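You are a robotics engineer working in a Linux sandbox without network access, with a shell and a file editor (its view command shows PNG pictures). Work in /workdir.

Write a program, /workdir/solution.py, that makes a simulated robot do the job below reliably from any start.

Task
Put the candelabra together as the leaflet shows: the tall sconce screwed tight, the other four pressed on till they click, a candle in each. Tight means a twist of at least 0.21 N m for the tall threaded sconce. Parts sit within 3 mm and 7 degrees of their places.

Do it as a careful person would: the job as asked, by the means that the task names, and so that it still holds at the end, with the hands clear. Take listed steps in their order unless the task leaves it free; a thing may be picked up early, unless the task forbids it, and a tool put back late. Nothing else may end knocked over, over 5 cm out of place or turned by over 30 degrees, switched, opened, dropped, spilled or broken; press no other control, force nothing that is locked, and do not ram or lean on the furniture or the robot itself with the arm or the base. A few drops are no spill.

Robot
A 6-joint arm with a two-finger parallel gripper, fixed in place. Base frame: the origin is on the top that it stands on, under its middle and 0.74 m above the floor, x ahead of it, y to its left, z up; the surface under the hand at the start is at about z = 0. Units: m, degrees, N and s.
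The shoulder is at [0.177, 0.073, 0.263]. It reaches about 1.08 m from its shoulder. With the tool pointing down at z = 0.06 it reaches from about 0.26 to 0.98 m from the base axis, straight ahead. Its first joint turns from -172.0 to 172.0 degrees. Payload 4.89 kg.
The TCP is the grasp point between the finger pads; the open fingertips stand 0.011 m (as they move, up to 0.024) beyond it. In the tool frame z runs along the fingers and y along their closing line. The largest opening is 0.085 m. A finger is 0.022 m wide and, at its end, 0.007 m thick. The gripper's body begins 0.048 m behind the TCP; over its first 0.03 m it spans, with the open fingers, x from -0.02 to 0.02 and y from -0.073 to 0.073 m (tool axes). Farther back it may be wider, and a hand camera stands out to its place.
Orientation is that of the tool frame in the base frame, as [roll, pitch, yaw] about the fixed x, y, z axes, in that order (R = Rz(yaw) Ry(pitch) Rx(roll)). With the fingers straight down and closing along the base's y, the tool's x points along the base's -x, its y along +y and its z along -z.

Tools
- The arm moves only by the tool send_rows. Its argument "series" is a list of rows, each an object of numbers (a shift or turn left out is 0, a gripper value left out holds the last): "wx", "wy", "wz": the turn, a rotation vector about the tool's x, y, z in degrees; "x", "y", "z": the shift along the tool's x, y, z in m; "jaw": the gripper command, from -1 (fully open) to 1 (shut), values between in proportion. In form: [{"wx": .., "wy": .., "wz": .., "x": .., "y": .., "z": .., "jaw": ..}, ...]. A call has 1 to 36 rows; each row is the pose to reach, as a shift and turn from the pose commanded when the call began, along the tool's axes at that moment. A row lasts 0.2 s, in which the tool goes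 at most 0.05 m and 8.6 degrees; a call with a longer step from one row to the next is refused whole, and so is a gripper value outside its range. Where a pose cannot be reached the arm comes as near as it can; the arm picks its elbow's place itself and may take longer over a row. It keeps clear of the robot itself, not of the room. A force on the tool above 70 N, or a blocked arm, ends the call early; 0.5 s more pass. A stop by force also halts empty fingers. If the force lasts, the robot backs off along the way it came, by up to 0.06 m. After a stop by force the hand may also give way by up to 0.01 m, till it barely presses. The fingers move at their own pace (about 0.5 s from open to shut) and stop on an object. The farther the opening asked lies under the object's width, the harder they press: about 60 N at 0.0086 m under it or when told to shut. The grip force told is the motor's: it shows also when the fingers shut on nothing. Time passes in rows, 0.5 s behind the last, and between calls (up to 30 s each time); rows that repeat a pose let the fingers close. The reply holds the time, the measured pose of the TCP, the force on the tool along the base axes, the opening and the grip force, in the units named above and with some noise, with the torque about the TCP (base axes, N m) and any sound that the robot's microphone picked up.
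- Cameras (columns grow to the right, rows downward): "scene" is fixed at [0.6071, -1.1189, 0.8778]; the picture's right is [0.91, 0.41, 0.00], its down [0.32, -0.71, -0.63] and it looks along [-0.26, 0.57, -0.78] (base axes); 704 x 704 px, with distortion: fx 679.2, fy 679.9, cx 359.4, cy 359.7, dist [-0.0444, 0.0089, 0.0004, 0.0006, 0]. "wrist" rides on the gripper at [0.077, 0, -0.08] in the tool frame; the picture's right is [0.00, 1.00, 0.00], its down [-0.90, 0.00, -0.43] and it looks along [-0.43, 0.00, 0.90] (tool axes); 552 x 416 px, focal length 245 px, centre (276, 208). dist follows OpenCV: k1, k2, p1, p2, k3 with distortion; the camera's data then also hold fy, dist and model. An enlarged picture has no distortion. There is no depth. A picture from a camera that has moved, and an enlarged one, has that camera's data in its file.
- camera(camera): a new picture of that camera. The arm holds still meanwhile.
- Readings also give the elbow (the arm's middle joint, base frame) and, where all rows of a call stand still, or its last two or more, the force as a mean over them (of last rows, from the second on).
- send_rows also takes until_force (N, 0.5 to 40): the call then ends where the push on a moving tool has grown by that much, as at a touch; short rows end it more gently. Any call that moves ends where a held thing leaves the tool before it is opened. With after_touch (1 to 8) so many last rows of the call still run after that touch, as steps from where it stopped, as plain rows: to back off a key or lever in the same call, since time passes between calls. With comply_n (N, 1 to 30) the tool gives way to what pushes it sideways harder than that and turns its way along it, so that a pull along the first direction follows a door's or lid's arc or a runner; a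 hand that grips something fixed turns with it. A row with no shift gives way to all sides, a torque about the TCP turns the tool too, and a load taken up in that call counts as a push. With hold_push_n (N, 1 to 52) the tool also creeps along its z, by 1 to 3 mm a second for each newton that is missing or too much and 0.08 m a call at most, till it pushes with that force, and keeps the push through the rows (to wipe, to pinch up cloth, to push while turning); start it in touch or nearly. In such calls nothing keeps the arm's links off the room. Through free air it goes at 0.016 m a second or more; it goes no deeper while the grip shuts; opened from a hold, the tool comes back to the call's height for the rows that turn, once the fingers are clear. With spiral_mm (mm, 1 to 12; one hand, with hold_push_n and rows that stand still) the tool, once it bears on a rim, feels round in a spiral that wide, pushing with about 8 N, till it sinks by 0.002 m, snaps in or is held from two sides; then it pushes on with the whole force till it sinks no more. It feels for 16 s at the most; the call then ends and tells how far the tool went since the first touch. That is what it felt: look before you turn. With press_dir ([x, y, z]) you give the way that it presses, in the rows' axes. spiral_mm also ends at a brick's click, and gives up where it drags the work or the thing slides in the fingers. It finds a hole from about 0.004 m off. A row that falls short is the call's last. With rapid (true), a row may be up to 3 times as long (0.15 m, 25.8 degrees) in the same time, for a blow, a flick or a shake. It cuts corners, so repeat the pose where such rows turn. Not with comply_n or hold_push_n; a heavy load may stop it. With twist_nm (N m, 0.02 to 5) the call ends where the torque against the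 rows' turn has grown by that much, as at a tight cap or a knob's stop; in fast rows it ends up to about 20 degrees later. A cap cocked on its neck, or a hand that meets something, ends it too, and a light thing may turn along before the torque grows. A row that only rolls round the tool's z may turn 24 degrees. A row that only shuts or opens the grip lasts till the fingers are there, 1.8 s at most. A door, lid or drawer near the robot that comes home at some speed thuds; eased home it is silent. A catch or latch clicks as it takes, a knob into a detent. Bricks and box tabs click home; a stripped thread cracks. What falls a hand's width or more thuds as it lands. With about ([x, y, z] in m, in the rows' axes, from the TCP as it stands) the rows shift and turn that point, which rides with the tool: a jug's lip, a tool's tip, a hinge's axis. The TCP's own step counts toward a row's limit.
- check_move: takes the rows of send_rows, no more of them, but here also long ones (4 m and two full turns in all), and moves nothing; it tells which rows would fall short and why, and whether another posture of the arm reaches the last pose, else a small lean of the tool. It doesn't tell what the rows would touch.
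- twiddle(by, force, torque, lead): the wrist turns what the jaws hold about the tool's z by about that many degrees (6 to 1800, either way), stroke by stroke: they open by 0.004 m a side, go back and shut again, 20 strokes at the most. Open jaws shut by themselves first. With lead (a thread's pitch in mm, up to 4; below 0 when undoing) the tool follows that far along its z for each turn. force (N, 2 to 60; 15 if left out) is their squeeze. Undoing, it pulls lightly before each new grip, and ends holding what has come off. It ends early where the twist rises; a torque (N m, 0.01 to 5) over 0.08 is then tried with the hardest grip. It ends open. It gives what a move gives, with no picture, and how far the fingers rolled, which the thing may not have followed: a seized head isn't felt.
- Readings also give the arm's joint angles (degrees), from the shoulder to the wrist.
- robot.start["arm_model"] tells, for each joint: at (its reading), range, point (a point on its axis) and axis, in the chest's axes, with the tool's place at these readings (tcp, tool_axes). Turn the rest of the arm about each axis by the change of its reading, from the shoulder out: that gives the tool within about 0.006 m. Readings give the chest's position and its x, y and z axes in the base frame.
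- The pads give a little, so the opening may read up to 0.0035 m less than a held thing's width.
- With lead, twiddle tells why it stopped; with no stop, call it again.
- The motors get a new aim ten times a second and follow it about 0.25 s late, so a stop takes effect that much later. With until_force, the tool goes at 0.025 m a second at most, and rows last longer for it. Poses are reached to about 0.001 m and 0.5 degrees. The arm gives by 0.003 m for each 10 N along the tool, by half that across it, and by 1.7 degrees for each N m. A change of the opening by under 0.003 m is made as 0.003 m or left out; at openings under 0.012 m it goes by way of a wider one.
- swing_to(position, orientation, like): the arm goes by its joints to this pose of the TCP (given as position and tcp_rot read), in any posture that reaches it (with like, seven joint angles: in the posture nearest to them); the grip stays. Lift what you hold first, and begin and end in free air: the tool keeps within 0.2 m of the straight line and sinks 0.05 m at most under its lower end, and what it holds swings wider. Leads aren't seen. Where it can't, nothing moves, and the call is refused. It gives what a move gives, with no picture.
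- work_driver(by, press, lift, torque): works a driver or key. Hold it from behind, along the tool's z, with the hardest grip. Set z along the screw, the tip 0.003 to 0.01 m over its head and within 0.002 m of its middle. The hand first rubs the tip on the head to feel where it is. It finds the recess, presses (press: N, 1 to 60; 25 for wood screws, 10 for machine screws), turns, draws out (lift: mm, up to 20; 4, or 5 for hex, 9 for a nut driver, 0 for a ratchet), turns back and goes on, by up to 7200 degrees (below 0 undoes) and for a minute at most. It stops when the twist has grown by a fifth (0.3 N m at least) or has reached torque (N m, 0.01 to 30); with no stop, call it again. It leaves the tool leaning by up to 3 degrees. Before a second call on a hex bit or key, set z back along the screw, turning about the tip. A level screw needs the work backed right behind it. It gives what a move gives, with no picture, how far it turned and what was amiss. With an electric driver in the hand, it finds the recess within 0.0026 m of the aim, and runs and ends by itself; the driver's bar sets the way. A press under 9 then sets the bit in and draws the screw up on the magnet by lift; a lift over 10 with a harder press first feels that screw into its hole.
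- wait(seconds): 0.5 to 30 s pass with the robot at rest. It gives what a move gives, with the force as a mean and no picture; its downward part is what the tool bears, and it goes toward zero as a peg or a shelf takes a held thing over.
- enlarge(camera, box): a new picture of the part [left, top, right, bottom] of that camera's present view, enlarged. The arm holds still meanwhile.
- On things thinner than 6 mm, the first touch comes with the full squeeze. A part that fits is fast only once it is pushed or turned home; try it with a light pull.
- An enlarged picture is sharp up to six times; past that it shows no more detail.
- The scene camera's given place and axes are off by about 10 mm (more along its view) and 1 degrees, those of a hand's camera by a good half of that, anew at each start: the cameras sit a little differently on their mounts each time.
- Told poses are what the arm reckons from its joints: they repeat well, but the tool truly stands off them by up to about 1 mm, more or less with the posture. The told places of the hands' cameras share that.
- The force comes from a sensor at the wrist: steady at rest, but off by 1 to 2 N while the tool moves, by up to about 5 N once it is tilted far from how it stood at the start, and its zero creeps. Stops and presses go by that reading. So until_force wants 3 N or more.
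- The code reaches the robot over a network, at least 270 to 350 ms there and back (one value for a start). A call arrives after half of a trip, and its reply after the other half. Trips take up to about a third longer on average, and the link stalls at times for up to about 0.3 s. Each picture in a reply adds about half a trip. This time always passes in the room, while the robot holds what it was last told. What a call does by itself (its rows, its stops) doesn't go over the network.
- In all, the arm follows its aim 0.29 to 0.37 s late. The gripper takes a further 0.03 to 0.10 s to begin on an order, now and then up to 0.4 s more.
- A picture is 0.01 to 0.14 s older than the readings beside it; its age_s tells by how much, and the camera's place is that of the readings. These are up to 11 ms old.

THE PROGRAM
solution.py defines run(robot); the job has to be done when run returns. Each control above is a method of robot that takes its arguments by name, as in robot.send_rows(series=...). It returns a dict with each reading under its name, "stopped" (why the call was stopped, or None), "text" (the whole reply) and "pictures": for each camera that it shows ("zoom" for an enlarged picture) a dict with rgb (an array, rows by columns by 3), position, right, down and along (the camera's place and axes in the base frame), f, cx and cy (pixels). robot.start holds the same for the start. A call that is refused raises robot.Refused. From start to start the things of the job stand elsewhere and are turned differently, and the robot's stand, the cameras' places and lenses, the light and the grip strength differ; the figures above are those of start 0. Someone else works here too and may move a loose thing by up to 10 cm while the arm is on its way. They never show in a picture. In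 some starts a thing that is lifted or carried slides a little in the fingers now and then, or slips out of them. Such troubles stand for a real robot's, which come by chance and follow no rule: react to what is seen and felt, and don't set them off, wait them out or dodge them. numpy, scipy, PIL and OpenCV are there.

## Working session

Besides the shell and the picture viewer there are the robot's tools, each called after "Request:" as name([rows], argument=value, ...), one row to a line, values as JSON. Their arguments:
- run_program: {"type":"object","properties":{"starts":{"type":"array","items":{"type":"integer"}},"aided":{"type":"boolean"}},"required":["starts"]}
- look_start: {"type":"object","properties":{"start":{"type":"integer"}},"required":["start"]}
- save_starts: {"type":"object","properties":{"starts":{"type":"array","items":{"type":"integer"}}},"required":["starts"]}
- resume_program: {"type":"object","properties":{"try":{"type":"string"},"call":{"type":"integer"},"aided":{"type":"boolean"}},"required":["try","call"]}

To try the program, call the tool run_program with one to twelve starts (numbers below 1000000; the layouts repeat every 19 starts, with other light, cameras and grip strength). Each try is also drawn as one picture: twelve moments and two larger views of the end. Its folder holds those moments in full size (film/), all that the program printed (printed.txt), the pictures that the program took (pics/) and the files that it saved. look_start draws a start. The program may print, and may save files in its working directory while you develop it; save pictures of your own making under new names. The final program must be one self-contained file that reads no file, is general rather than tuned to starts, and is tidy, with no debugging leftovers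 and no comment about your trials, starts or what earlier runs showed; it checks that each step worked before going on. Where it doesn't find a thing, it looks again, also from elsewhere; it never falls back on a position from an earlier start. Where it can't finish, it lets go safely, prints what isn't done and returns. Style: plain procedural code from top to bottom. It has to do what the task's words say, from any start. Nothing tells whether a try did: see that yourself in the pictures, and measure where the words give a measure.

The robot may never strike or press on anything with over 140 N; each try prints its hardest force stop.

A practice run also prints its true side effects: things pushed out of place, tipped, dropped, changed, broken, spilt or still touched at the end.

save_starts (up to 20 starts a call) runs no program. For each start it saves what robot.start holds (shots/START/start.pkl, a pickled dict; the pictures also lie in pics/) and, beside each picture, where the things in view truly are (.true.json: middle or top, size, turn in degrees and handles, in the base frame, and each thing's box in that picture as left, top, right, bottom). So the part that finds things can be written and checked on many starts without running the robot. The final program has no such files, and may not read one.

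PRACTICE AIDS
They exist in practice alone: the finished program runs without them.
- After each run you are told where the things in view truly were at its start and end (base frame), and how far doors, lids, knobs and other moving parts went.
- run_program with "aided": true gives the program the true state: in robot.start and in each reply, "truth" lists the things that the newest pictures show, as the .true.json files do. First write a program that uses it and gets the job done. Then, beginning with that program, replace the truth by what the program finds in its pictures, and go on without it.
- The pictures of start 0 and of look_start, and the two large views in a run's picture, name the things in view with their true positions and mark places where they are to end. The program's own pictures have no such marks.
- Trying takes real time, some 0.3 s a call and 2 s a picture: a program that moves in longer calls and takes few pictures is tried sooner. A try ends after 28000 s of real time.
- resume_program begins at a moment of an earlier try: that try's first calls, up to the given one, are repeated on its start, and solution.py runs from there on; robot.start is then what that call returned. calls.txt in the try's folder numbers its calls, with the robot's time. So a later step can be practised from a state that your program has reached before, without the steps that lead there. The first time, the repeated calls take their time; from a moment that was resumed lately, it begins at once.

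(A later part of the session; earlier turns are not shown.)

View /workdir/runs/028_start16/film.png

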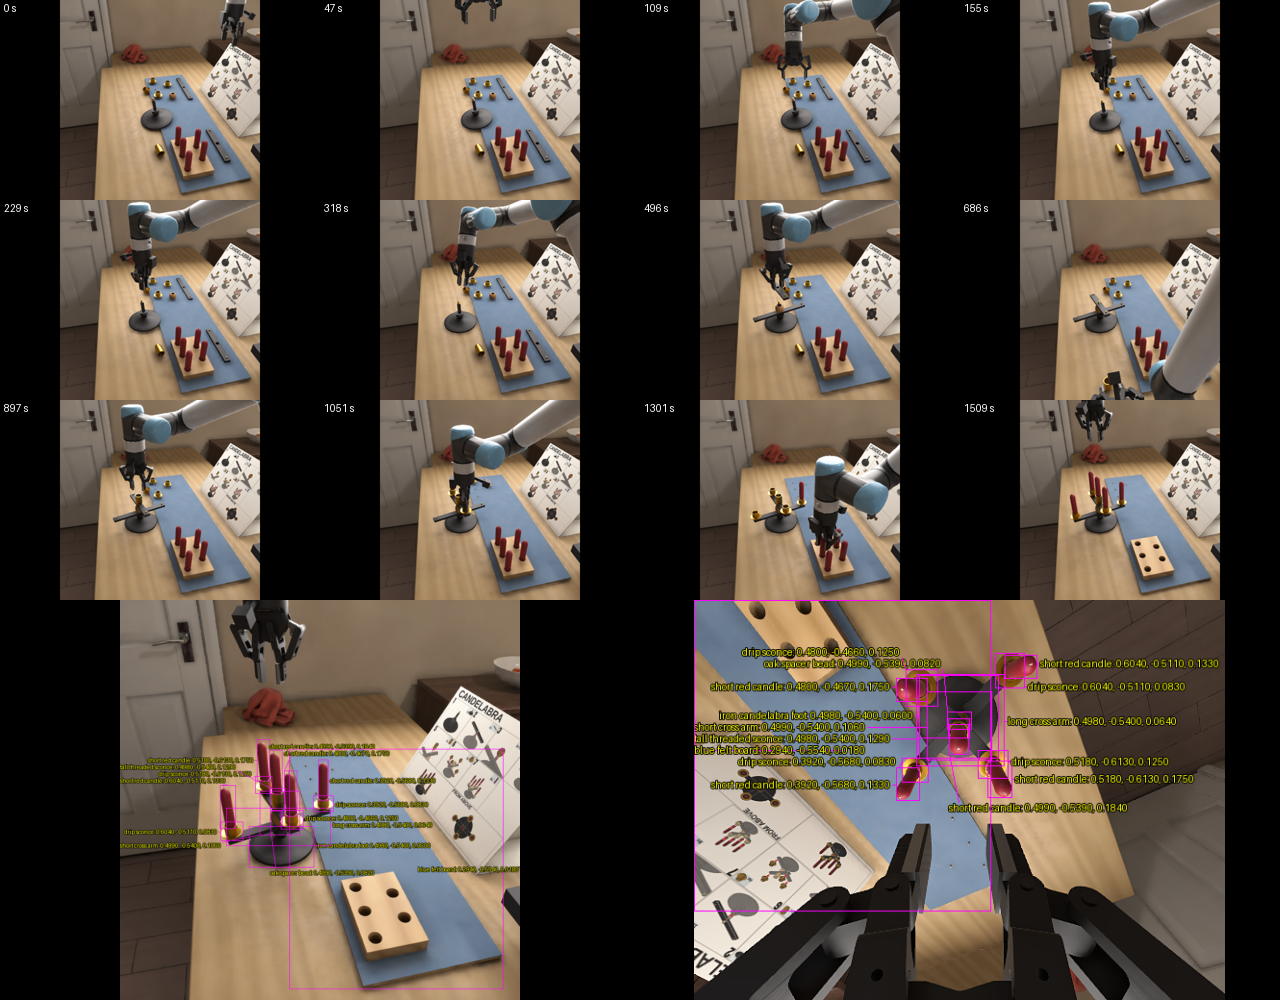

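```bash
cd /workdir && grep '^#' runs/028_start16/trace.txt | cut -c1-210
```

```text
# 0 [17] 47s survey board at [ 293.1 -553.5   16.6] tilt 0.1 yaw 89.7 m0.71 s0.37 [('stand', [5.0, -59.0, 199.0], 0), ('board', [293.0, -554.0, 17.0], 0), ('leaflet', [37.0, -553.0, 136.0], 28), ('candle', [379
# 1 [21] 60s locate foot at [ 429.2 -537.9   67.6] tilt 6.6 yaw -15.7 m0.57 s1.00 20 err [-0.8  0.1 -0.4] ttilt 7 tyaw -106.0
# 2 [21] 60s rested foot at [ 429.2 -537.9   68.2] tilt 6.6 yaw -15.7 m0.00 s0.00 -0.6 err [-0.8  0.1  0.2] ttilt 7 tyaw -106.0
# 3 [40] 109s foot foot at [ 429.5 -537.9   68.1] tilt 6.7 yaw -16.2 m0.66 s0.57 [-0.4  3.7  0.4] err [-0.5  0.1  0.1] ttilt 7 tyaw -106.0
# 4 [40] 109s place foot at [ 480. -540.   60.] tilt 0.0 yaw 15.0 m0.00 s0.00 False
# 5 [45] 122s second foot at [ 429.4 -538.    68.1] tilt 6.8 yaw -16.2 m0.70 s0.97 [-0.  -0.1  0. ] err [-0.6  0.   0.1] ttilt 7 tyaw -106.0
# 6 [69] 188s foot foot at [ 480.7 -539.4   64.8] tilt 4.0 yaw 14.5 m0.65 s0.54 [-0.5  3.7  0.4] err [-0.3  0.6 -0.2] ttilt 4 tyaw -75.0
# 7 [69] 188s place foot at [ 480. -540.   60.] tilt 0.0 yaw 15.0 m0.00 s0.00 False
# 8 [74] 198s second foot at [ 480.8 -539.3   64.8] tilt 4.0 yaw 14.5 m0.67 s0.97 [0.1 0.  0. ] err [-0.2  0.7 -0.2] ttilt 4 tyaw -75.0
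# 9 [98] 262s foot foot at [ 482.5 -540.5   64.3] tilt 3.9 yaw 14.7 m0.68 s0.55 [-0.4  3.5  0.7] err [-0.5  0.5 -0.7] ttilt 4 tyaw -75.0
# 10 [98] 262s place foot at [ 500. -540.   60.] tilt 0.0 yaw 15.0 m0.00 s0.00 False
# 11 [103] 273s second foot at [ 482.4 -540.4   64.3] tilt 4.0 yaw 14.7 m0.66 s0.97 [-0.1  0.1  0. ] err [-0.6  0.6 -0.7] ttilt 4 tyaw -75.0
# 12 [128] 330s foot foot at [ 500.5 -540.2   59.5] tilt 0.0 yaw 14.8 m0.68 s0.56 [-0.5  3.5  0.7] err [-0.5  0.8 -0.5] ttilt 0 tyaw -75.0
# 13 [128] 330s place foot at [ 500.5 -540.2   59.5] tilt 0.0 yaw 14.8 m0.00 s0.00 True
## checkpoint 1 after call 128, 330 s, cpu 32
# 14 [132] 341s locate long arm at [ 212.3 -773.5   18.1] tilt 0.5 yaw 89.6 m0.72 s1.00 20 err [0.3 0.5 0.1] ttilt 0 tyaw 90.0
# 15 [132] 341s rested long arm at [ 212.1 -773.7   17.5] tilt 0.0 yaw 89.6 m0.00 s0.00 0.6 err [ 0.1  0.3 -0.5] ttilt 0 tyaw 90.0
# 16 [135] 348s second long arm at [ 211.9 -773.5   17.5] tilt 0.0 yaw -90.5 m0.61 s0.84 [-0.1  0.2  0. ] err [-0.1  0.5 -0.5] ttilt 0 tyaw 90.0
# 17 [141] 365s second foot at [ 500.3 -540.8   59.5] tilt 0.0 yaw 14.8 m0.93 s0.37 [-0.2 -0.6  0. ] err [-0.7  0.2 -0.5] ttilt 0 tyaw -75.0
# 18 [142] 365s grasp long arm at [ 500.6 -540.1  187.6] tilt 0.3 yaw 15.0 m0.67 s0.63 0.67 0.69 [ 0.1  0.  -0.6] err [-0.4 -0.1 -0.4] ttilt 0 tyaw -165.0
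# 19 [146] 376s lower long arm at [ 500.2 -540.8   96.4] tilt 0.2 yaw 15.0 m0.00 s0.00 [ 0.1 32.3  0.3]
# 20 [149] 400s lower long arm at [ 497.8 -539.5   63.7] tilt 0.2 yaw 15.4 m0.00 s0.00 [ 2.8 -0.4  0.7]
# 21 [152] 407s second long arm at [ 497.8 -539.1   63.8] tilt 0.1 yaw 15.3 m0.67 s0.79 [-0.   0.4 -0.3] err [-0.2  0.9 -1.2] ttilt 0 tyaw -165.0
# 22 [152] 407s seated long arm at [ 497.8 -539.1   63.8] tilt 0.1 yaw 15.3 m0.00 s0.00 [ 3.  -0.3  0.5]
## checkpoint 2 after call 152, 407 s, cpu 35
# 23 [158] 419s locate bead at [ 303.8 -687.2   23.7] tilt 0.9 yaw 0.3 m0.80 s1.00 2 err [-0.2 -0.2 -1.3] ttilt 0 tyaw 68.0
# 24 [158] 419s rested bead at [ 303.7 -687.    25. ] tilt 0.0 yaw 0.2 m0.00 s0.00 -1.3 err [-0.3 -0.  -0. ] ttilt 0 tyaw 68.0
# 25 [161] 424s second bead at [ 303.6 -687.2   25. ] tilt 0.2 yaw -114.7 m0.67 s1.00 [-0.1 -0.2 -0. ] err [-0.4 -0.2 -0. ] ttilt 0 tyaw 68.0
# 26 [167] 440s second foot at [ 498.5 -539.4   59.5] tilt 0.1 yaw 14.8 m0.70 s0.78 [-1.7  1.4 -0. ] err [-0.5  0.6 -0.5] ttilt 0 tyaw -75.0
# 27 [168] 440s grasp bead at [ 500.1 -540.7  195.4] tilt 0.4 yaw -90.0 m0.64 s0.99 0.64 0.65 [-0.3 -0.5 -0.6] err [ 0.1 -0.7 -0.6] ttilt 0 tyaw 93.0
# 28 [172] 453s lower bead at [ 498.2 -540.    81.1] tilt 0.2 yaw -90.0 m0.00 s0.00 [ 0.8 -0.4  0.2]
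# 29 [175] 459s second bead at [ 498.6 -539.8   80.5] tilt 0.2 yaw -90.1 m0.80 s0.81 [ 0.5  0.2 -0.9] err [-0.4 -0.8 -1.5] ttilt 0 tyaw 93.0
# 30 [175] 459s seated bead at [ 498.6 -539.8   80.5] tilt 0.2 yaw -90.1 m0.00 s0.00 [ 0.5 -0.9  0.3]
## checkpoint 3 after call 175, 459 s, cpu 37
# 31 [179] 470s locate short arm at [ 219.7 -318.4   17.9] tilt 4.2 yaw -90.2 m0.73 s1.00 20 err [-0.3  0.6 -0.1] ttilt 0 tyaw 90.0
# 32 [179] 470s rested short arm at [ 219.7 -318.5   18.6] tilt 4.2 yaw -90.2 m0.00 s0.00 -0.7 err [-0.3  0.5  0.6] ttilt 0 tyaw 90.0
# 33 [182] 480s second short arm at [ 219.8 -318.    18.6] tilt 4.2 yaw -90.5 m0.60 s0.93 [ 0.1  0.4 -0. ] err [-0.2  1.   0.6] ttilt 0 tyaw 90.0
# 34 [188] 496s second foot at [ 498.5 -539.2   59.4] tilt 0.0 yaw 14.8 m0.80 s0.30 [-0.1  0.2 -0.1] err [-0.5  0.8 -0.6] ttilt 0 tyaw -75.0
# 35 [189] 496s grasp short arm at [ 498.5 -539.8  186.6] tilt 0.2 yaw -75.2 m0.64 s0.95 0.64 0.66 [-0.1 -0.2 -1.2] err [-0.5  1.2 -0.4] ttilt 4 tyaw 105.0
# 36 [193] 508s lower short arm at [ 498.5 -539.1  106.7] tilt 0.3 yaw -75.3 m0.00 s0.00 [0.1 0.8 0.2]
# 37 [196] 514s second short arm at [ 498.7 -539.9  105.3] tilt 0.5 yaw -75.1 m0.71 s0.90 [ 0.2 -0.8 -0.6] err [-0.3  0.1 -1.7] ttilt 0 tyaw 105.0
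# 38 [196] 514s seated short arm at [ 498.7 -539.9  105.3] tilt 0.5 yaw -75.1 m0.00 s0.00 [ 0.9 -0.6  0.5]
## checkpoint 4 after call 196, 514 s, cpu 41
# 39 [201] 524s locate tall sconce at [ 452.1 -342.5   13.9] tilt 89.9 yaw 166.3 m0.76 s1.00 2 err [ 0.1  0.5 -1.1] ttilt 90 tyaw 7.0
# 40 [201] 524s rested tall sconce at [ 452.  -342.5   14.6] tilt 89.9 yaw 166.4 m0.00 s0.00 -0.7 err [-0.   0.5 -0.4] ttilt 90 tyaw 7.0
# 41 [204] 534s second tall sconce at [ 452.4 -341.5   14.5] tilt 90.0 yaw 7.5 m0.78 s1.00 [ 0.4  1.  -0. ] err [ 0.4  1.5 -0.5] ttilt 90 tyaw 7.0
# 42 [223] 585s foot foot at [ 498.5 -539.7   59.5] tilt 0.0 yaw 14.8 m0.73 s0.42 [-0.5  3.5  0.7] err [-0.5  0.3 -0.5] ttilt 0 tyaw -75.0
# 43 [231] 603s locate tall sconce at [ 456.6 -335.7   14. ] tilt 90.2 yaw -136.6 m0.79 s1.00 2 err [-0.4  0.3 -1. ] ttilt 90 tyaw 37.0
# 44 [231] 603s rested tall sconce at [ 456.6 -335.7   14.6] tilt 90.2 yaw -136.5 m0.00 s0.00 -0.6 err [-0.4  0.3 -0.4] ttilt 90 tyaw 37.0
# 45 [234] 611s second tall sconce at [ 456.8 -335.7   14.6] tilt 90.3 yaw 127.7 m0.79 s1.00 [0.2 0.  0. ] err [-0.2  0.3 -0.4] ttilt 90 tyaw 37.0
# 46 [245] 641s locate tall sconce at [ 515.4 -244.6   13.5] tilt 89.7 yaw -148.2 m0.79 s1.00 2 err [-0.6  0.4 -0.5] ttilt 90 tyaw 45.0
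# 47 [245] 641s rested tall sconce at [ 515.3 -244.6   14.6] tilt 89.7 yaw -148.2 m0.00 s0.00 -1.1 err [-0.7  0.4  0.6] ttilt 90 tyaw 45.0
# 48 [251] 654s second tall sconce at [ 514.7 -243.5   14.6] tilt 89.9 yaw -40.5 m0.70 s1.00 [-0.5  1.1 -0. ] err [-1.3  1.5  0.6] ttilt 90 tyaw 45.0
# 49 [266] 695s locate tall sconce at [ 519.6 -200.8   20.4] tilt 0.2 yaw 2.1 m0.69 s1.00 20 err [-0.4  0.2 -0.6] ttilt 0 tyaw 105.0
# 50 [266] 695s rested tall sconce at [ 519.6 -200.8   21. ] tilt 0.0 yaw 2.3 m0.00 s0.00 -0.6 err [-0.4  0.2 -0. ] ttilt 0 tyaw 105.0
# 51 [269] 701s second tall sconce at [ 519.8 -200.8   21. ] tilt 0.1 yaw -55.5 m0.72 s1.00 [0.2 0.  0. ] err [-0.2  0.2  0. ] ttilt 0 tyaw 105.0
# 52 [274] 718s second foot at [ 498.1 -539.4   59.6] tilt 0.1 yaw 14.8 m0.80 s0.51 [-0.4  0.3  0. ] err [-0.9  0.6 -0.4] ttilt 0 tyaw -75.0
# 53 [275] 718s grasp tall sconce at [ 499.2 -539.5  201.4] tilt 0.4 yaw 104.9 m0.72 s0.91 0.72 0.72 [ 0.3 -0.   1.2] err [ 0.2 -0.5  0.4] ttilt 0 tyaw -95.0
# 54 [280] 730s lower tall sconce at [ 498.6 -539.8  135. ] tilt 0.4 yaw 104.9 m0.00 s0.00 [0.5 6.4 0.3]
# 55 [294] 872s second tall sconce at [ 498.4 -539.2  129.6] tilt 0.1 yaw -98.3 m0.80 s1.00 [0.  0.7 1. ] err [0.4 0.8 0.6] ttilt 0 tyaw -115.0
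# 56 [294] 872s seated tall sconce at [ 498.4 -539.2  129.6] tilt 0.1 yaw -98.3 m0.00 s0.00 [0.4 1.  0.2]
# 57 [304] 901s foot foot at [ 498.5 -539.5   59.5] tilt 0.0 yaw 14.7 m0.76 s0.43 [-0.5  3.5  0.7] err [ 0.5  0.5 -0.5] ttilt 0 tyaw -75.0
## checkpoint 5 after call 304, 901 s, cpu 58
# 58 [309] 913s locate drip sconce at [ 377.5 -719.7   24.7] tilt 0.2 yaw -0.3 m0.84 s1.00 2 err [-0.5  0.3 -1.3] ttilt 0 tyaw 90.0
# 59 [309] 913s rested drip sconce at [ 377.5 -719.6   25.5] tilt 0.0 yaw -0.4 m0.00 s0.00 -0.8 err [-0.5  0.4 -0.5] ttilt 0 tyaw 90.0
# 60 [312] 919s second drip sconce at [ 377.5 -719.6   25.5] tilt 0.0 yaw -161.1 m0.81 s1.00 [ 0.  0. -0.] err [-0.5  0.4 -0.5] ttilt 0 tyaw 90.0
# 61 [317] 932s second short arm at [ 498.4 -539.8  105.8] tilt 0.1 yaw -75.6 m0.66 s0.35 [-0.3  0.6 -0.2] err [-0.6  0.2 -0.2] ttilt 0 tyaw 104.0
# 62 [318] 932s grasp drip sconce at [ 517.7 -613.5  191. ] tilt 0.3 yaw -150.3 m0.82 s0.85 0.82 0.83 [-0.4 -0.6  0.1] err [-0.3 -0.5 -0. ] ttilt 0 tyaw 101.0
# 63 [322] 943s lower drip sconce at [ 517.2 -614.1  125.5] tilt 0.2 yaw -150.8 m0.00 s0.00 [0.7 1.8 0.2]
# 64 [330] 966s second drip sconce at [ 517.4 -613.4  123.7] tilt 0.1 yaw -151.1 m0.75 s1.00 [0.3 0.5 0. ] err [-0.6 -0.4 -1.3] ttilt 0 tyaw 104.0
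# 65 [330] 966s seated drip sconce at [ 517.4 -613.4  123.7] tilt 0.1 yaw -151.1 m0.00 s0.00 [0.1 0.  0.1]
## checkpoint 6 after call 330, 966 s, cpu 61
# 66 [334] 975s locate drip sconce at [ 432.4 -789.    18. ] tilt 40.8 yaw 2.3 m0.80 s1.00 2 err [ 0.4  0.  -1. ] ttilt 40 tyaw 38.0
# 67 [334] 975s rested drip sconce at [ 432.6 -788.7   19.7] tilt 40.8 yaw 2.4 m0.00 s0.00 -1.7 err [0.6 0.3 0.7] ttilt 40 tyaw 38.0
# 68 [337] 981s second drip sconce at [ 432.2 -788.8   19.6] tilt 40.8 yaw 9.5 m0.72 s1.00 [-0.4 -0.  -0. ] err [0.2 0.2 0.6] ttilt 40 tyaw 38.0
# 69 [350] 1015s locate drip sconce at [ 240.4 -678.4   25.5] tilt 0.1 yaw 0.8 m0.82 s1.00 2 err [-0.6  0.6 -0.5] ttilt 0 tyaw 92.0
# 70 [350] 1015s rested drip sconce at [ 240.4 -678.4   25.5] tilt 0.0 yaw 1.0 m0.00 s0.00 -0.0 err [-0.6  0.6 -0.5] ttilt 0 tyaw 92.0
# 71 [353] 1020s second drip sconce at [ 240.5 -678.4   25.5] tilt 0.0 yaw -45.6 m0.84 s1.00 [ 0.1  0.  -0. ] err [-0.5  0.6 -0.5] ttilt 0 tyaw 92.0
# 72 [358] 1034s second short arm at [ 498.6 -539.5  105.7] tilt 0.1 yaw -75.5 m0.74 s0.39 [ 0.1  0.2 -0.1] err [-0.4  0.5 -0.3] ttilt 0 tyaw 105.0
# 73 [359] 1034s grasp drip sconce at [ 479.2 -466.1  190.6] tilt 0.3 yaw -15.9 m0.76 s0.83 0.76 0.76 [-0.1 -0.1 -0.7] err [ 0.2 -0.1 -0.4] ttilt 0 tyaw 121.0
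# 74 [363] 1045s lower drip sconce at [ 479.5 -466.4  125.1] tilt 0.3 yaw -15.5 m0.00 s0.00 [0.5 1.3 0.3]
# 75 [370] 1064s second drip sconce at [ 479.6 -466.1  123.9] tilt 0.1 yaw -15.5 m0.77 s1.00 [-0.5  0.2  0.1] err [-0.4 -0.1 -1.1] ttilt 0 tyaw 120.0
# 76 [370] 1064s seated drip sconce at [ 479.6 -466.1  123.9] tilt 0.1 yaw -15.5 m0.00 s0.00 [0.3 0.1 0.1]
## checkpoint 7 after call 370, 1064 s, cpu 65
# 77 [374] 1074s locate drip sconce at [ 297.8 -823.2   24.9] tilt 0.3 yaw 0.4 m0.85 s1.00 2 err [-0.2 -0.2 -1.1] ttilt 0 tyaw -134.0
# 78 [374] 1074s rested drip sconce at [ 297.8 -823.1   25.5] tilt 0.0 yaw 0.4 m0.00 s0.00 -0.6 err [-0.2 -0.1 -0.5] ttilt 0 tyaw -134.0
# 79 [377] 1079s second drip sconce at [ 298.1 -823.    25.5] tilt 0.0 yaw -155.0 m0.79 s1.00 [ 0.3  0.1 -0. ] err [ 0.1 -0.  -0.5] ttilt 0 tyaw -134.0
# 80 [385] 1098s second long arm at [ 497.3 -539.4   64. ] tilt 0.1 yaw 15.1 m0.65 s0.33 [ 1.3 -1.6 -0. ] err [-0.7  0.6 -0. ] ttilt 0 tyaw -165.0
# 81 [386] 1098s grasp drip sconce at [ 602.7 -509.1  148.6] tilt 0.1 yaw -119.9 m0.82 s0.88 0.82 0.82 [-0.2  0.   0. ] err [-0.3 -0.1 -0.4] ttilt 0 tyaw -99.0
# 82 [390] 1109s lower drip sconce at [ 603.8 -511.4   83.6] tilt 0.1 yaw -119.9 m0.00 s0.00 [0.7 1.7 0.1]
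# 83 [398] 1132s second drip sconce at [ 603.8 -510.9   81.9] tilt 0.2 yaw -119.7 m0.79 s1.00 [ 0.1  0.3 -0.1] err [-0.2  0.1 -1.1] ttilt 0 tyaw -104.0
# 84 [398] 1132s seated drip sconce at [ 603.8 -510.9   81.9] tilt 0.2 yaw -119.7 m0.00 s0.00 [ 0.3 -0.1  0.1]
## checkpoint 8 after call 398, 1132 s, cpu 68
# 85 [404] 1148s locate drip sconce at [ 376.6 -879.4   25.1] tilt 0.2 yaw -0.3 m0.85 s1.00 2 err [-0.4  0.6 -0.9] ttilt 0 tyaw 90.0
# 86 [404] 1148s rested drip sconce at [ 376.6 -879.3   25.5] tilt 0.0 yaw -0.4 m0.00 s0.00 -0.4 err [-0.4  0.7 -0.5] ttilt 0 tyaw 90.0
# 87 [407] 1153s second drip sconce at [ 376.4 -879.4   25.5] tilt 0.0 yaw -77.2 m0.82 s1.00 [-0.1 -0.  -0. ] err [-0.6  0.6 -0.5] ttilt 0 tyaw 90.0
# 88 [418] 1183s locate drip sconce at [ 240.4 -701.    24.7] tilt 0.2 yaw -91.3 m0.82 s1.00 2 err [ 0.4  0.  -1.3] ttilt 0 tyaw 77.0
# 89 [418] 1183s rested drip sconce at [ 240.3 -700.9   25.5] tilt 0.0 yaw -91.5 m0.00 s0.00 -0.8 err [ 0.3  0.1 -0.5] ttilt 0 tyaw 77.0
# 90 [421] 1187s second drip sconce at [ 240.4 -700.8   25.4] tilt 0.1 yaw 23.9 m0.73 s1.00 [ 0.1  0.1 -0.1] err [ 0.4  0.2 -0.6] ttilt 0 tyaw 77.0
# 91 [426] 1201s second long arm at [ 497.7 -538.8   64. ] tilt 0.1 yaw 15.3 m0.70 s0.27 [ 0.4  0.6 -0. ] err [-0.3  0.2 -0. ] ttilt 0 tyaw -165.0
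# 92 [427] 1201s grasp drip sconce at [ 390.9 -568.1  149. ] tilt 0.3 yaw 44.9 m0.79 s0.88 0.79 0.79 [0.  0.  0.1] err [-0.1 -0.1  0. ] ttilt 0 tyaw 98.0
# 93 [432] 1214s lower drip sconce at [ 392.1 -568.3   83.6] tilt 0.2 yaw 45.4 m0.00 s0.00 [0.7 1.7 0.2]
# 94 [438] 1230s second drip sconce at [ 391.8 -567.8   81.6] tilt 0.3 yaw 45.2 m0.75 s1.00 [-0.1  0.2 -0.3] err [-0.2  0.2 -1.4] ttilt 0 tyaw 98.0
# 95 [438] 1230s seated drip sconce at [ 391.8 -567.8   81.6] tilt 0.3 yaw 45.2 m0.00 s0.00 [ 0.2 -0.3  0.2]
## checkpoint 9 after call 438, 1230 s, cpu 72
# 96 [443] 1242s locate candle at [ 379.8 -339.5   67.4] tilt 0.2 yaw 89.7 m0.89 s0.73 1 err [-0.2  0.5 -0.6] ttilt 0 tyaw 90.0
# 97 [443] 1242s rested candle at [ 379.8 -339.5   67.4] tilt 0.0 yaw 89.7 m0.00 s0.00 -22.6 err [-0.2  0.5 -0.6] ttilt 0 tyaw 90.0
# 98 [446] 1247s second candle at [ 379.5 -339.9   67.4] tilt 0.0 yaw -120.3 m0.90 s0.74 [-0.3 -0.4  0. ] err [-0.5  0.1 -0.6] ttilt 0 tyaw 90.0
# 99 [452] 1262s second drip sconce at [ 391.6 -568.1   81.8] tilt 0.1 yaw 45.2 m0.79 s0.97 [-0.2 -0.4 -0.1] err [-0.4 -0.1 -1.2] ttilt 0 tyaw 98.0
# 100 [453] 1262s grasp candle at [ 391.3 -567.8  214.5] tilt 0.1 yaw -134.7 m0.71 s0.99 0.71 0.76 [0.1 0.1 0.2] err [-0.7  0.2 -0.5] ttilt 0 tyaw 75.0
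# 101 [458] 1276s lower candle at [ 391.1 -568.1  132.7] tilt 0.1 yaw -134.6 m0.00 s0.00 [0.4 0.4 0.1]
# 102 [461] 1282s second candle at [ 391.1 -568.1  132. ] tilt 0.3 yaw -134.6 m0.83 s0.83 [-0.2  0.1 -0.2] err [-0.9 -0.1 -1. ] ttilt 0 tyaw 75.0
# 103 [461] 1282s seated candle at [ 391.1 -568.1  132. ] tilt 0.3 yaw -134.6 m0.00 s0.00 [ 0.5 -0.2  0.2]
## checkpoint 10 after call 461, 1282 s, cpu 74
# 104 [465] 1292s locate candle at [ 380.2 -279.4   67.4] tilt 0.3 yaw 89.2 m0.89 s0.72 1 err [ 0.2  0.6 -0.6] ttilt 0 tyaw 90.0
# 105 [465] 1292s rested candle at [ 380.2 -279.4   67.4] tilt 0.0 yaw 89.2 m0.00 s0.00 -22.6 err [ 0.2  0.6 -0.6] ttilt 0 tyaw 90.0
# 106 [468] 1296s second candle at [ 380.3 -279.3   67.4] tilt 0.1 yaw 29.2 m0.85 s0.74 [0.1 0.1 0. ] err [ 0.3  0.7 -0.6] ttilt 0 tyaw 90.0
# 107 [475] 1313s second drip sconce at [ 604.2 -510.4   81.9] tilt 0.1 yaw -119.4 m0.75 s0.96 [ 0.1 -0.5 -0.2] err [ 0.2  0.6 -1.1] ttilt 0 tyaw -104.0
# 108 [476] 1313s grasp candle at [ 604.  -509.9  213.9] tilt 0.2 yaw 30.6 m0.72 s0.92 0.72 0.71 [-0.  -0.1  0.3] err [-0.   0.1 -0.1] ttilt 0 tyaw 91.0
# 109 [480] 1325s lower candle at [ 604.1 -510.5  132.4] tilt 0.3 yaw 30.5 m0.00 s0.00 [0.2 0.1 0.2]
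# 110 [483] 1331s second candle at [ 603.9 -510.2  132.4] tilt 0.2 yaw 30.5 m0.81 s0.83 [-0.1  0.2  0. ] err [-0.1  0.8 -0.6] ttilt 0 tyaw 91.0
# 111 [483] 1331s seated candle at [ 603.9 -510.2  132.4] tilt 0.2 yaw 30.5 m0.00 s0.00 [0.5 0.  0.2]
## checkpoint 11 after call 483, 1331 s, cpu 75
# 112 [487] 1342s locate candle at [ 315.  -309.1   67.6] tilt 0.2 yaw 90.1 m0.91 s0.73 1 err [ 0.  -0.1 -0.4] ttilt 0 tyaw 90.0
# 113 [487] 1342s rested candle at [ 315.  -309.1   67.6] tilt 0.0 yaw 90.1 m0.00 s0.00 -22.4 err [ 0.  -0.1 -0.4] ttilt 0 tyaw 90.0
# 114 [490] 1346s second candle at [ 314.7 -309.4   67.6] tilt 0.0 yaw -134.9 m0.87 s0.74 [-0.3 -0.4 -0. ] err [-0.3 -0.4 -0.4] ttilt 0 tyaw 90.0
# 115 [496] 1361s second drip sconce at [ 479.8 -466.3  123.7] tilt 0.0 yaw -15.5 m0.80 s0.96 [ 0.1 -0.1 -0.1] err [-0.2 -0.3 -1.3] ttilt 0 tyaw 120.0
# 116 [497] 1361s grasp candle at [ 479.5 -466.1  256.5] tilt 0.5 yaw -120.5 m0.68 s0.98 0.68 0.71 [0.1 0.  0.4] err [-0.5 -0.1 -0.5] ttilt 0 tyaw 104.0
# 117 [501] 1373s lower candle at [ 479.5 -466.9  174.8] tilt 0.2 yaw -120.5 m0.00 s0.00 [0.9 0.6 0.3]
# 118 [504] 1379s second candle at [ 479.1 -466.6  174. ] tilt 0.4 yaw -120.5 m0.76 s0.84 [-0.2  0.4 -0.1] err [-0.9  0.4 -1. ] ttilt 0 tyaw 104.0
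# 119 [504] 1379s seated candle at [ 479.1 -466.6  174. ] tilt 0.4 yaw -120.5 m0.00 s0.00 [ 0.6 -0.1  0.4]
## checkpoint 12 after call 504, 1379 s, cpu 77
# 120 [509] 1391s locate candle at [ 380.6 -219.6   67.3] tilt 0.1 yaw 90.1 m0.91 s0.72 1 err [-0.4  0.4 -0.7] ttilt 0 tyaw 90.0
# 121 [509] 1391s rested candle at [ 380.6 -219.6   67.3] tilt 0.0 yaw 90.1 m0.00 s0.00 -22.7 err [-0.4  0.4 -0.7] ttilt 0 tyaw 90.0
# 122 [512] 1395s second candle at [ 380.6 -219.5   67.3] tilt 0.0 yaw 30.1 m0.86 s0.73 [-0.   0.1 -0. ] err [-0.4  0.5 -0.7] ttilt 0 tyaw 90.0
# 123 [519] 1413s second drip sconce at [ 517.9 -613.1  123.6] tilt 0.1 yaw -151.0 m0.75 s0.96 [ 0.2  0.1 -0.1] err [-0.1 -0.1 -1.4] ttilt 0 tyaw 104.0
# 124 [520] 1413s grasp candle at [ 517.7 -612.9  255.7] tilt 0.1 yaw 14.0 m0.70 s0.98 0.70 0.76 [ 0.  -0.1  0.7] err [-0.3  0.1 -0.3] ttilt 0 tyaw 74.0
# 125 [524] 1425s lower candle at [ 518.1 -613.1  174.8] tilt 0.2 yaw 14.0 m0.00 s0.00 [0.3 0.7 0.3]
# 126 [527] 1431s second candle at [ 518.  -613.1  174.2] tilt 0.4 yaw 14.0 m0.89 s0.83 [0.  0.3 0.1] err [-0.  -0.1 -0.8] ttilt 0 tyaw 74.0
# 127 [527] 1431s seated candle at [ 518.  -613.1  174.2] tilt 0.4 yaw 14.0 m0.00 s0.00 [0.2 0.1 0.4]
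## checkpoint 13 after call 527, 1431 s, cpu 78
# 128 [532] 1444s locate candle at [ 315.4 -249.1   67.3] tilt 0.4 yaw 89.7 m0.91 s0.72 1 err [ 0.4 -0.1 -0.7] ttilt 0 tyaw 90.0
# 129 [532] 1444s rested candle at [ 315.4 -249.1   67.3] tilt 0.0 yaw 89.7 m0.00 s0.00 -22.7 err [ 0.4 -0.1 -0.7] ttilt 0 tyaw 90.0
# 130 [535] 1448s second candle at [ 315.  -249.6   67.3] tilt 0.1 yaw -135.3 m0.89 s0.73 [-0.3 -0.5  0. ] err [ 0.  -0.6 -0.7] ttilt 0 tyaw 90.0
# 131 [543] 1468s second tall sconce at [ 498.1 -539.7  128.6] tilt 0.0 yaw -98.4 m0.81 s0.93 [-0.7 -0.3  0.1] err [ 0.1  0.3 -0.4] ttilt 0 tyaw -115.0
# 132 [544] 1468s grasp candle at [ 499.3 -539.5  266. ] tilt 0.2 yaw -128.5 m0.72 s0.99 0.72 0.81 [-0.1 -0.2  1.4] err [-0.7 -0.5 -0. ] ttilt 0 tyaw 97.0
# 133 [548] 1479s lower candle at [ 498.2 -539.9  186.4] tilt 0.2 yaw -128.5 m0.00 s0.00 [0.4 2.8 0.2]
# 134 [551] 1485s second candle at [ 498.3 -539.6  183.1] tilt 0.1 yaw -128.5 m0.80 s0.82 [-0.1  0.2 -0.5] err [-0.7 -0.6 -0.9] ttilt 0 tyaw 97.0
# 135 [551] 1485s seated candle at [ 498.3 -539.6  183.1] tilt 0.1 yaw -128.5 m0.00 s0.00 [ 0.3 -0.5  0.1]
## checkpoint 14 after call 551, 1485 s, cpu 80
# 136 [554] 1488s second candle at [ 391.4 -567.6  132. ] tilt 0.1 yaw -134.7 m0.86 s0.82 [ 0.2  0.3 -0.2] err [-0.6  0.4 -1. ] ttilt 0 tyaw 75.0
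# 137 [554] 1488s seated candle at [ 391.4 -567.6  132. ] tilt 0.1 yaw -134.7 m0.00 s0.00 [ 0.6 -0.2  0.1]
# 138 [559] 1496s second candle at [ 603.7 -510.6  132.4] tilt 0.2 yaw 30.6 m0.82 s0.82 [ 0.  -0.2  0.1] err [-0.3  0.4 -0.6] ttilt 0 tyaw 91.0
# 139 [559] 1496s seated candle at [ 603.7 -510.6  132.4] tilt 0.2 yaw 30.6 m0.00 s0.00 [0.4 0.1 0.2]
# 140 [562] 1499s second candle at [ 479.3 -466.5  174.2] tilt 0.1 yaw -120.5 m0.81 s0.83 [ 0.1 -0.2  0. ] err [-0.7  0.5 -0.8] ttilt 0 tyaw 104.0
# 141 [562] 1499s seated candle at [ 479.3 -466.5  174.2] tilt 0.1 yaw -120.5 m0.00 s0.00 [0.4 0.  0.1]
# 142 [565] 1502s second candle at [ 517.8 -613.1  173.7] tilt 0.2 yaw 13.9 m0.81 s0.82 [ 0.2  0.2 -0.4] err [-0.2 -0.1 -1.3] ttilt 0 tyaw 74.0
# 143 [565] 1502s seated candle at [ 517.8 -613.1  173.7] tilt 0.2 yaw 13.9 m0.00 s0.00 [ 0.2 -0.4  0.2]
# 144 [568] 1505s second candle at [ 498.5 -539.3  183.2] tilt 0.0 yaw -128.5 m0.83 s0.80 [ 0.2  0.2 -0.4] err [-0.5 -0.3 -0.8] ttilt 0 tyaw 97.0
# 145 [568] 1505s seated candle at [ 498.5 -539.3  183.2] tilt 0.0 yaw -128.5 m0.00 s0.00 [ 0.6 -0.4  0. ]
```

```bash
cd /workdir && grep -v '^#' runs/028_start16/trace.txt | awk '($1>=44 && $1<=52) || ($1>=142 && $1<=151) || ($1>=202 && $1<=214) || ($1>=232 && $1<=295)' | cut -c1-235
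```

```text
  44  122.4 send n4   -> p[ 441.4 -537.4  168.6] r[-178.4   -6.7  164. ] f[-0.7  0.3  0.1] t[-0.05, -0.13, 0.02] w20.3 g0  
  46  127.4 send n17 {'until_force': 6}  -> p[ 432.6 -538.1   94.1] r[-178.4   -6.7  164. ] f[-0.7  0.3 -0.1] t[-0.07, -0.11, 0.01] w20.3 g0  
  47  128.8 send n1  jaw1.00 -> p[ 432.8 -537.8   94.2] r[-178.4   -6.7  164. ] f[-0.2  1.3  0.4] t[0.0, -0.17, 0.01] w11.9 g59  
  48  130.8 send n5 {'until_force': 40}  -> p[ 432.9 -537.9  115.7] r[-178.5   -6.5  164. ] f[  0.6  -0.2 -19.9] t[-0.01, -0.11, -0.01] w11.9 g59  
  49  134.0 send n11 {'until_force': 30}  -> p[ 479.6 -539.4  115.9] r[ 179.8   -0.2 -165.1] f[ -0.8   0.4 -20. ] t[-0.09, -0.11, -0.02] w11.9 g58  
  50  136.5 send n10 {'until_force': 12}  -> p[ 479.9 -539.1   93.6] r[ 179.8   -0.1 -165.2] f[ -0.3  -0.1 -20.3] t[0.08, -0.08, -0.01] w11.9 g58  stopped in row 8: the force on the tool changed by as much as was aske
  51  138.3 send n1  jaw0.53 -> p[ 479.3 -539.7   94.5] r[ 179.8   -0.1 -165.1] f[-0.2  0.4 -1.6] t[-0.07, 0.01, 0.0] w19.7 g0  
  52  142.7 send n17 {'until_force': 10}  -> p[ 479.  -540.   170.4] r[ 179.8   -0.1 -165.1] f[-0.6  0.5 -0.4] t[-0.09, -0.09, -0.01] w19.7 g0  
 143  368.0 send n3   -> p[ 500.7 -541.2  206.9] r[-179.8    0.  -165.1] f[-0.5  0.3 -1.6] t[-0.07, -0.07, -0.01] w24.1 g59  
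 144  371.4 send n12 {'until_force': 4}  -> p[ 500.5 -541.   154.8] r[-179.9    0.  -165.1] f[-0.3  0.1 -0.9] t[-0.03, -0.03, -0.01] w24.1 g58  
 145  373.9 send n18 {'until_force': 4}  -> p[ 500.6 -540.5  130.6] r[-179.9    0.  -165.1] f[-0.4  1.2 -1.9] t[0.01, -0.02, 0.0] w24.1 g58  stopped in row 8: the force on the tool changed by as much as was aske
 146  376.5 send n8 {'press_dir': [0.0, 0.0, 1.0], 'hold_push_n': 5, 'comply_n': 2}  -> p[ 500.6 -540.7  115.1] r[-179.8    0.  -165.1] f[-0.3  0.1 -1.2] t[-0.05, 0.01, 0.0] w24.1 g58  
 147  396.0 send n4 {'press_dir': [0.0, 0.0, 1.0], 'hold_push_n': 8, 'spiral_mm': 3}  -> p[ 498.  -539.3   82.4] r[-179.9    0.3 -164.7] f[0.3 0.3 5.2] t[0.03, -0.15, 0.07] w24.1 g59  
 148  397.5 send n2 {'until_force': 4}  -> p[ 498.  -539.3   82.4] r[-179.9    0.4 -164.8] f[ 0.5 -0.9  0.5] t[-0.04, 0.02, -0.01] w24.1 g59  stopped in row 2: the force on the tool changed by as much as was aske
 149  400.0 send n8 {'press_dir': [0.01, 0.0, 1.0], 'hold_push_n': 5, 'comply_n': 2}  -> p[ 498.1 -539.4   82.4] r[-179.9    0.3 -164.7] f[-1.1  1.1  3.2] t[-0.05, -0.13, 0.0] w24.1 g58  
 150  402.2 send n1  jaw0.25 -> p[ 498.1 -539.4   82.4] r[-179.9    0.2 -164.7] f[-0.4  0.2  0.5] t[-0.04, -0.04, -0.02] w31.6 g0  
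 151  406.6 send n17 {'until_force': 10}  -> p[ 497.9 -539.8  156.1] r[ 180.     0.2 -164.7] f[-0.1 -0.7 -0.7] t[0.1, -0.02, -0.03] w31.6 g0  
 202  528.6 send n1  jaw0.13 -> p[ 459.2 -328.6  114.4] r[ 179.9    0.1 -120.1] f[-0.1 -0.2  0.1] t[0.04, -0.03, 0.0] w36.5 g0  
 203  534.2 send n23   -> p[ 492.  -293.5   93.3] r[-146.6   25.5  113.4] f[-0.3  0.2 -0.7] t[-0.11, -0.01, -0.04] w36.5 g0  
 205  536.5 send n3   -> p[ 492.1 -292.4   93.2] r[-146.6   25.5  113.5] f[-0.4 -0.4 -0.5] t[-0.02, -0.04, -0.07] w36.5 g0  
 206  540.8 send n17 {'until_force': 6}  -> p[ 464.3 -334.4   36.9] r[-146.3   25.8  113.6] f[ 0.3  1.2 -0.3] t[-0.15, 0.05, -0.03] w36.5 g0  
 207  542.2 send n1  jaw1.00 -> p[ 464.4 -334.1   37.2] r[-146.3   25.8  113.6] f[0.2 1.1 0.3] t[-0.14, 0.07, -0.04] w28.1 g60  
 208  546.6 send n17 {'until_force': 9}  -> p[ 464.1 -333.5  111.5] r[-146.3   25.7  113.6] f[ 0.1  0.7 -2.4] t[-0.13, 0.04, -0.06] w28.1 g59  
 209  549.1 send n4   -> p[ 463.5 -403.4  126.2] r[-149.5   23.6  112.2] f[ 0.   0.5 -1.9] t[-0.09, 0.0, -0.05] w28.1 g59  
 210  551.6 send n23   -> p[ 496.8 -286.6  158.7] r[-142.    -4.5  159.1] f[-0.4 -0.2 -0.6] t[-0.05, -0.02, -0.05] w0.0 g48 thud stopped in row 9: the held thing left the tool; the commanded pose is 
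 211  553.0 send n1  jaw0.81 -> p[ 496.8 -286.6  158.7] r[-142.1   -4.5  159. ] f[ 0.  -0.3 -0.3] t[-0.02, 0.0, -0.08] w8.1 g0  
 212  557.4 send n17 {'until_force': 10}  -> p[ 518.1 -245.4  217.7] r[-142.1   -4.5  159. ] f[-0.5  0.3 -1. ] t[-0.12, -0.04, 0.01] w8.1 g0  
 213  561.9 send n17   -> p[ 662.2 -256.8  300. ] r[-179.6   45.1   60.1] f[-0.4  0.2 -1. ] t[-0.11, 0.02, -0.05] w8.1 g0  
 232  608.2 send n1  jaw0.13 -> p[ 471.4 -339.6  114.6] r[180.   -0.2 160. ] f[-0.5 -0.2  0.2] t[0.04, -0.06, 0.01] w36.8 g0  
 233  610.9 send n8   -> p[ 467.1 -349.   103.7] r[-179.9  -15.   126.9] f[-0.2 -0.4 -0.4] t[0.05, 0.01, 0.0] w36.8 g0  
 235  615.8 send n17 {'until_force': 6}  -> p[ 455.8 -333.7   30.8] r[-179.9  -14.9  127. ] f[ 0.3 -0.4  0.4] t[0.01, 0.04, 0.01] w36.8 g0  
 236  617.2 send n1  jaw1.00 -> p[ 455.8 -333.6   30.8] r[180.  -14.9 127. ] f[0.5 0.1 0.6] t[-0.05, -0.04, 0.01] w28.4 g59  
 237  621.6 send n17 {'until_force': 9}  -> p[ 456.  -333.6  105.3] r[-179.9  -14.9  127. ] f[-0.4  0.  -2.2] t[0.02, -0.01, 0.0] w28.4 g59  
 238  624.3 send n6   -> p[ 518.6 -238.1   60.8] r[179.8 -15.  134.9] f[-0.3 -0.4 -1. ] t[0.04, -0.03, -0.01] w28.4 g59  
 239  627.0 send n10 {'until_force': 4}  -> p[ 518.9 -238.1   30.7] r[179.7 -15.  134.9] f[-0.2  0.1  0.6] t[-0.01, -0.02, 0.0] w28.4 g59  stopped in row 9: the force on the tool changed by as much as was aske
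 240  628.4 send n1  jaw0.13 -> p[ 518.9 -238.1   30.6] r[179.8 -15.  134.9] f[-0.1 -0.1  0. ] t[0.03, -0.01, -0.01] w37.7 g0  
 241  632.9 send n17 {'until_force': 10}  -> p[ 532.3 -251.6  103.6] r[179.8 -15.  134.9] f[-0.4 -0.6 -0.9] t[0.11, -0.03, -0.03] w37.7 g0  
 242  634.9 send n5   -> p[ 532.3 -250.1  115.4] r[-179.8    0.1  140.2] f[0.5 0.2 0. ] t[-0.04, 0.07, 0.01] w37.7 g0  
 244  640.7 send n20   -> p[ 522.7 -224.4  115.1] r[ 180.    -0.4 -100. ] f[ 0.3 -0.5 -0.3] t[0.06, 0.04, -0.01] w37.7 g0  
 246  643.1 send n1  jaw0.13 -> p[ 522.6 -224.4  115.1] r[ 180.    -0.4 -100.1] f[ 0.1 -0.7  0.1] t[0.06, 0.07, 0.0] w37.7 g0  
 247  644.8 send n3   -> p[ 523.3 -224.3  134.7] r[ 180.    -0.4 -100.1] f[ 0.  -0.1 -0.6] t[0.0, 0.02, 0.01] w37.7 g0  
 248  650.1 send n21   -> p[ 477.7 -207.9  134.4] r[-179.7   29.6  135.7] f[-0.5  0.1  0.9] t[0.06, -0.02, 0.02] w37.7 g0  
 249  651.9 send n4   -> p[ 477.9 -207.9   94.6] r[-179.7   29.6  135.7] f[-0.5  0.2  1.2] t[0.05, 0.0, 0.02] w37.7 g0  
 250  653.6 send n3   -> p[ 477.9 -207.8   94.6] r[-179.7   29.6  135.2] f[-0.6  0.2  0.8] t[0.02, -0.05, 0.02] w37.7 g0  
 252  655.9 send n3   -> p[ 477.2 -206.9   94.6] r[-180.    30.   135.1] f[-0.7  0.1  0.9] t[0.06, -0.04, 0.03] w37.7 g0  
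 253  660.4 send n17 {'until_force': 6}  -> p[ 503.5 -232.6   29.6] r[-180.    30.   135.1] f[-0.4  0.6  1. ] t[-0.04, 0.02, -0.01] w37.7 g0  
 254  661.7 send n1  jaw1.00 -> p[ 503.4 -232.6   29.7] r[180.   30.1 135.1] f[-0.5  0.3  1.4] t[-0.02, 0.03, 0.01] w28.1 g58  
 255  666.2 send n17 {'until_force': 9}  -> p[ 503.3 -233.   104.6] r[180.   30.  135.1] f[-1.  0. -1.] t[0.07, -0.06, 0.03] w28.1 g59  
 256  668.3 send n4   -> p[ 503.3 -232.7  146.5] r[180.   30.  135.1] f[-0.5  0.  -0.7] t[0.07, -0.02, 0.01] w28.1 g59  
 257  674.1 send n24   -> p[ 519.7 -184.5  146.8] r[-179.7  -59.8  -90.4] f[-0.5 -0.2 -1.1] t[0.12, -0.06, -0.02] w28.1 g58  
 258  675.8 send n4   -> p[ 519.7 -185.2   67.2] r[-179.5  -59.8  -90.6] f[-0.7  0.  -0.8] t[0.13, -0.06, 0.01] w28.1 g59  
 259  678.5 send n10 {'until_force': 4}  -> p[ 519.7 -184.9   37.8] r[-179.7  -59.9  -90.5] f[-0.3  0.2  1.6] t[0.05, -0.04, 0.01] w28.1 g58  stopped in row 9: the force on the tool changed by as much as was aske
 260  679.9 send n1  jaw0.13 -> p[ 519.6 -184.9   37.7] r[-179.7  -59.9  -90.5] f[-0.7  0.3  0.8] t[0.1, -0.07, 0.05] w37.7 g0  
 261  684.3 send n17 {'until_force': 10}  -> p[ 519.6 -120.5   75.4] r[-179.7  -59.9  -90.5] f[-0.4  0.1 -0.5] t[-0.05, -0.04, -0.04] w37.7 g0  
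 262  686.1 send n4   -> p[ 519.5 -119.8  115.8] r[-179.6  -59.9  -90.5] f[-1.2  0.2  0.1] t[0.01, -0.07, 0.05] w37.7 g0  
 263  689.5 send n12   -> p[ 528.5 -186.9  121.9] r[ 179.7   -0.3 -119.9] f[-0.5  0.  -0.6] t[0.0, -0.05, 0.0] w37.7 g0  
 265  695.2 send n20   -> p[ 527.5 -213.7  121.3] r[-179.9   -0.2  120.3] f[-0.2  0.7  0.5] t[-0.1, -0.01, 0.02] w37.7 g0  
 267  699.0 send n1  jaw0.13 -> p[ 527.5 -213.6  121.3] r[-179.9   -0.2  120.4] f[-0.1  0.5  0.3] t[-0.02, 0.02, 0.02] w37.7 g0  
 268  700.8 send n3   -> p[ 519.6 -200.6  114.8] r[-179.9   -0.2  124.7] f[ 0.2 -0.2  0. ] t[0.03, 0.03, 0.01] w37.7 g0  
 270  705.7 send n17 {'until_force': 6}  -> p[ 519.9 -200.8   40.4] r[-179.9   -0.3  124.7] f[-0.1 -0.4  0.5] t[0.06, 0.0, -0.01] w37.7 g0  
 271  707.1 send n1  jaw1.00 -> p[ 519.8 -200.7   40.5] r[-179.9   -0.3  124.7] f[-0.6 -0.   1.3] t[0.05, -0.05, 0.01] w28.4 g59  
 272  711.5 send n17 {'until_force': 9}  -> p[ 519.5 -200.3  115.7] r[-179.9   -0.3  124.7] f[-0.3 -0.3 -1.5] t[0.04, -0.02, 0.0] w28.4 g58  
 273  717.6 send n25   -> p[ 499.  -539.5  219.7] r[179.8   0.1 -75.1] f[ 0.5 -0.3 -1.6] t[0.03, 0.1, 0.02] w28.4 g59  
 276  720.5 send n3   -> p[ 499.2 -539.4  219.3] r[179.8   0.1 -75.1] f[ 0.1 -0.1 -0.9] t[0.02, 0.05, 0.02] w28.4 g58  
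 277  722.2 send n3   -> p[ 498.4 -539.2  218.8] r[179.8   0.1 -75.1] f[ 0.4  0.2 -1.1] t[-0.04, 0.07, 0.0] w28.4 g59  
 278  725.6 send n12 {'until_force': 4}  -> p[ 498.5 -539.1  166.8] r[179.8   0.1 -75.1] f[-0.4 -0.4 -1.1] t[0.05, -0.04, 0.03] w28.4 g59  
 279  727.5 send n6 {'until_force': 4}  -> p[ 498.4 -539.9  153.4] r[179.9   0.1 -75.1] f[-0.3 -1.2 -1.6] t[0.04, -0.11, 0.02] w28.4 g58  stopped in row 5: the force on the tool changed by as much as was aske
 280  730.1 send n8 {'press_dir': [0.0, -0.0, 1.0], 'hold_push_n': 5, 'comply_n': 2}  -> p[ 498.4 -539.9  153.3] r[179.9   0.1 -75.1] f[-1.5 -0.1  3.8] t[0.06, -0.08, 0.0] w28.4 g58  
 281  732.2 send n1  jaw0.13 -> p[ 498.4 -539.9  153.3] r[179.9   0.1 -75.2] f[-0.5 -0.1  0.5] t[0.01, -0.02, 0.03] w37.7 g0  
 282  733.7 send n3   -> p[ 497.7 -539.   152.2] r[179.9   0.1 -75.2] f[-0.3 -0.9 -0.2] t[0.12, -0.03, 0.03] w37.7 g0  
 283  735.3 send n3   -> p[ 497.8 -538.9  153. ] r[179.9   0.1 -75.2] f[-0.5 -0.7 -0.5] t[0.08, -0.07, 0.03] w37.7 g0  
 284  736.9 send n3   -> p[ 497.8 -538.9  152.9] r[179.9   0.1 -75.2] f[-0.6 -0.6 -0.2] t[0.07, -0.08, 0.03] w37.7 g0  
 285  756.5 twid n1 {'by': 360, 'force': 30, 'torque': 0.42, 'lead': 1.25}  -> p[ 498.4 -539.9  152. ] r[-179.7    0.   105. ] f[-0.6 -0.2 -0.2] t[0.01, -0.04, 0.01] w43.5 g0  
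 286  787.4 twid n1 {'by': 360, 'force': 30, 'torque': 0.42, 'lead': 1.25}  -> p[ 498.3 -539.6  151.2] r[-179.6   -0.1  104.7] f[-0.2 -0.5 -0. ] t[0.05, -0.03, 0.03] w42.3 g0  
 287  818.2 twid n1 {'by': 360, 'force': 30, 'torque': 0.42, 'lead': 1.25}  -> p[ 498.3 -539.4  149.7] r[-179.4    0.3  104.6] f[-0.5 -0.7 -0.2] t[0.11, -0.05, 0.0] w42.3 g0  
 288  849.2 twid n1 {'by': 360, 'force': 30, 'torque': 0.42, 'lead': 1.25}  -> p[ 498.5 -539.5  148.1] r[-179.8    0.1  104.8] f[-0.3 -0.4 -0.2] t[0.04, -0.06, 0.01] w42.3 g0  
 289  861.9 twid n1 {'by': 360, 'force': 30, 'torque': 0.42, 'lead': 1.25}  -> p[ 498.4 -539.8  148.2] r[180.    0.1  81.7] f[-0.8 -0.5  0.1] t[0.06, -0.12, 0.02] w42.3 g0  the twist at the wrist rose to the torque asked for
 290  864.1 send n1  jaw1.00 -> p[ 498.4 -539.8  148.3] r[180.    0.1  81.7] f[-0.7 -0.3  0.5] t[0.22, 0.08, -0.19] w28.1 g58  
 291  866.0 send n29 {'twist_nm': 0.4}  -> p[ 498.4 -539.8  148.3] r[180.    0.1  80.9] f[-1.3  0.2  1.5] t[0.16, -0.06, 0.04] w28.1 g58  stopped in row 5: the torque grew by the amount asked; the commanded p
 292  867.8 send n1  jaw0.15 -> p[ 498.3 -539.8  148.3] r[180.    0.1  80.9] f[-0.6 -0.5  0. ] t[0.02, -0.07, 0.03] w36.5 g0  
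 293  872.2 send n17 {'until_force': 10}  -> p[ 497.7 -539.5  223.3] r[180.    0.1  80.9] f[-0.6 -0.7 -0.5] t[0.1, -0.09, 0.01] w36.5 g0  
 295  874.5 send n3   -> p[ 496.2 -547.4  201. ] r[-180.     0.    80.3] f[-0.4 -0.3  0.1] t[0.02, -0.04, 0.02] w36.5 g0  
```

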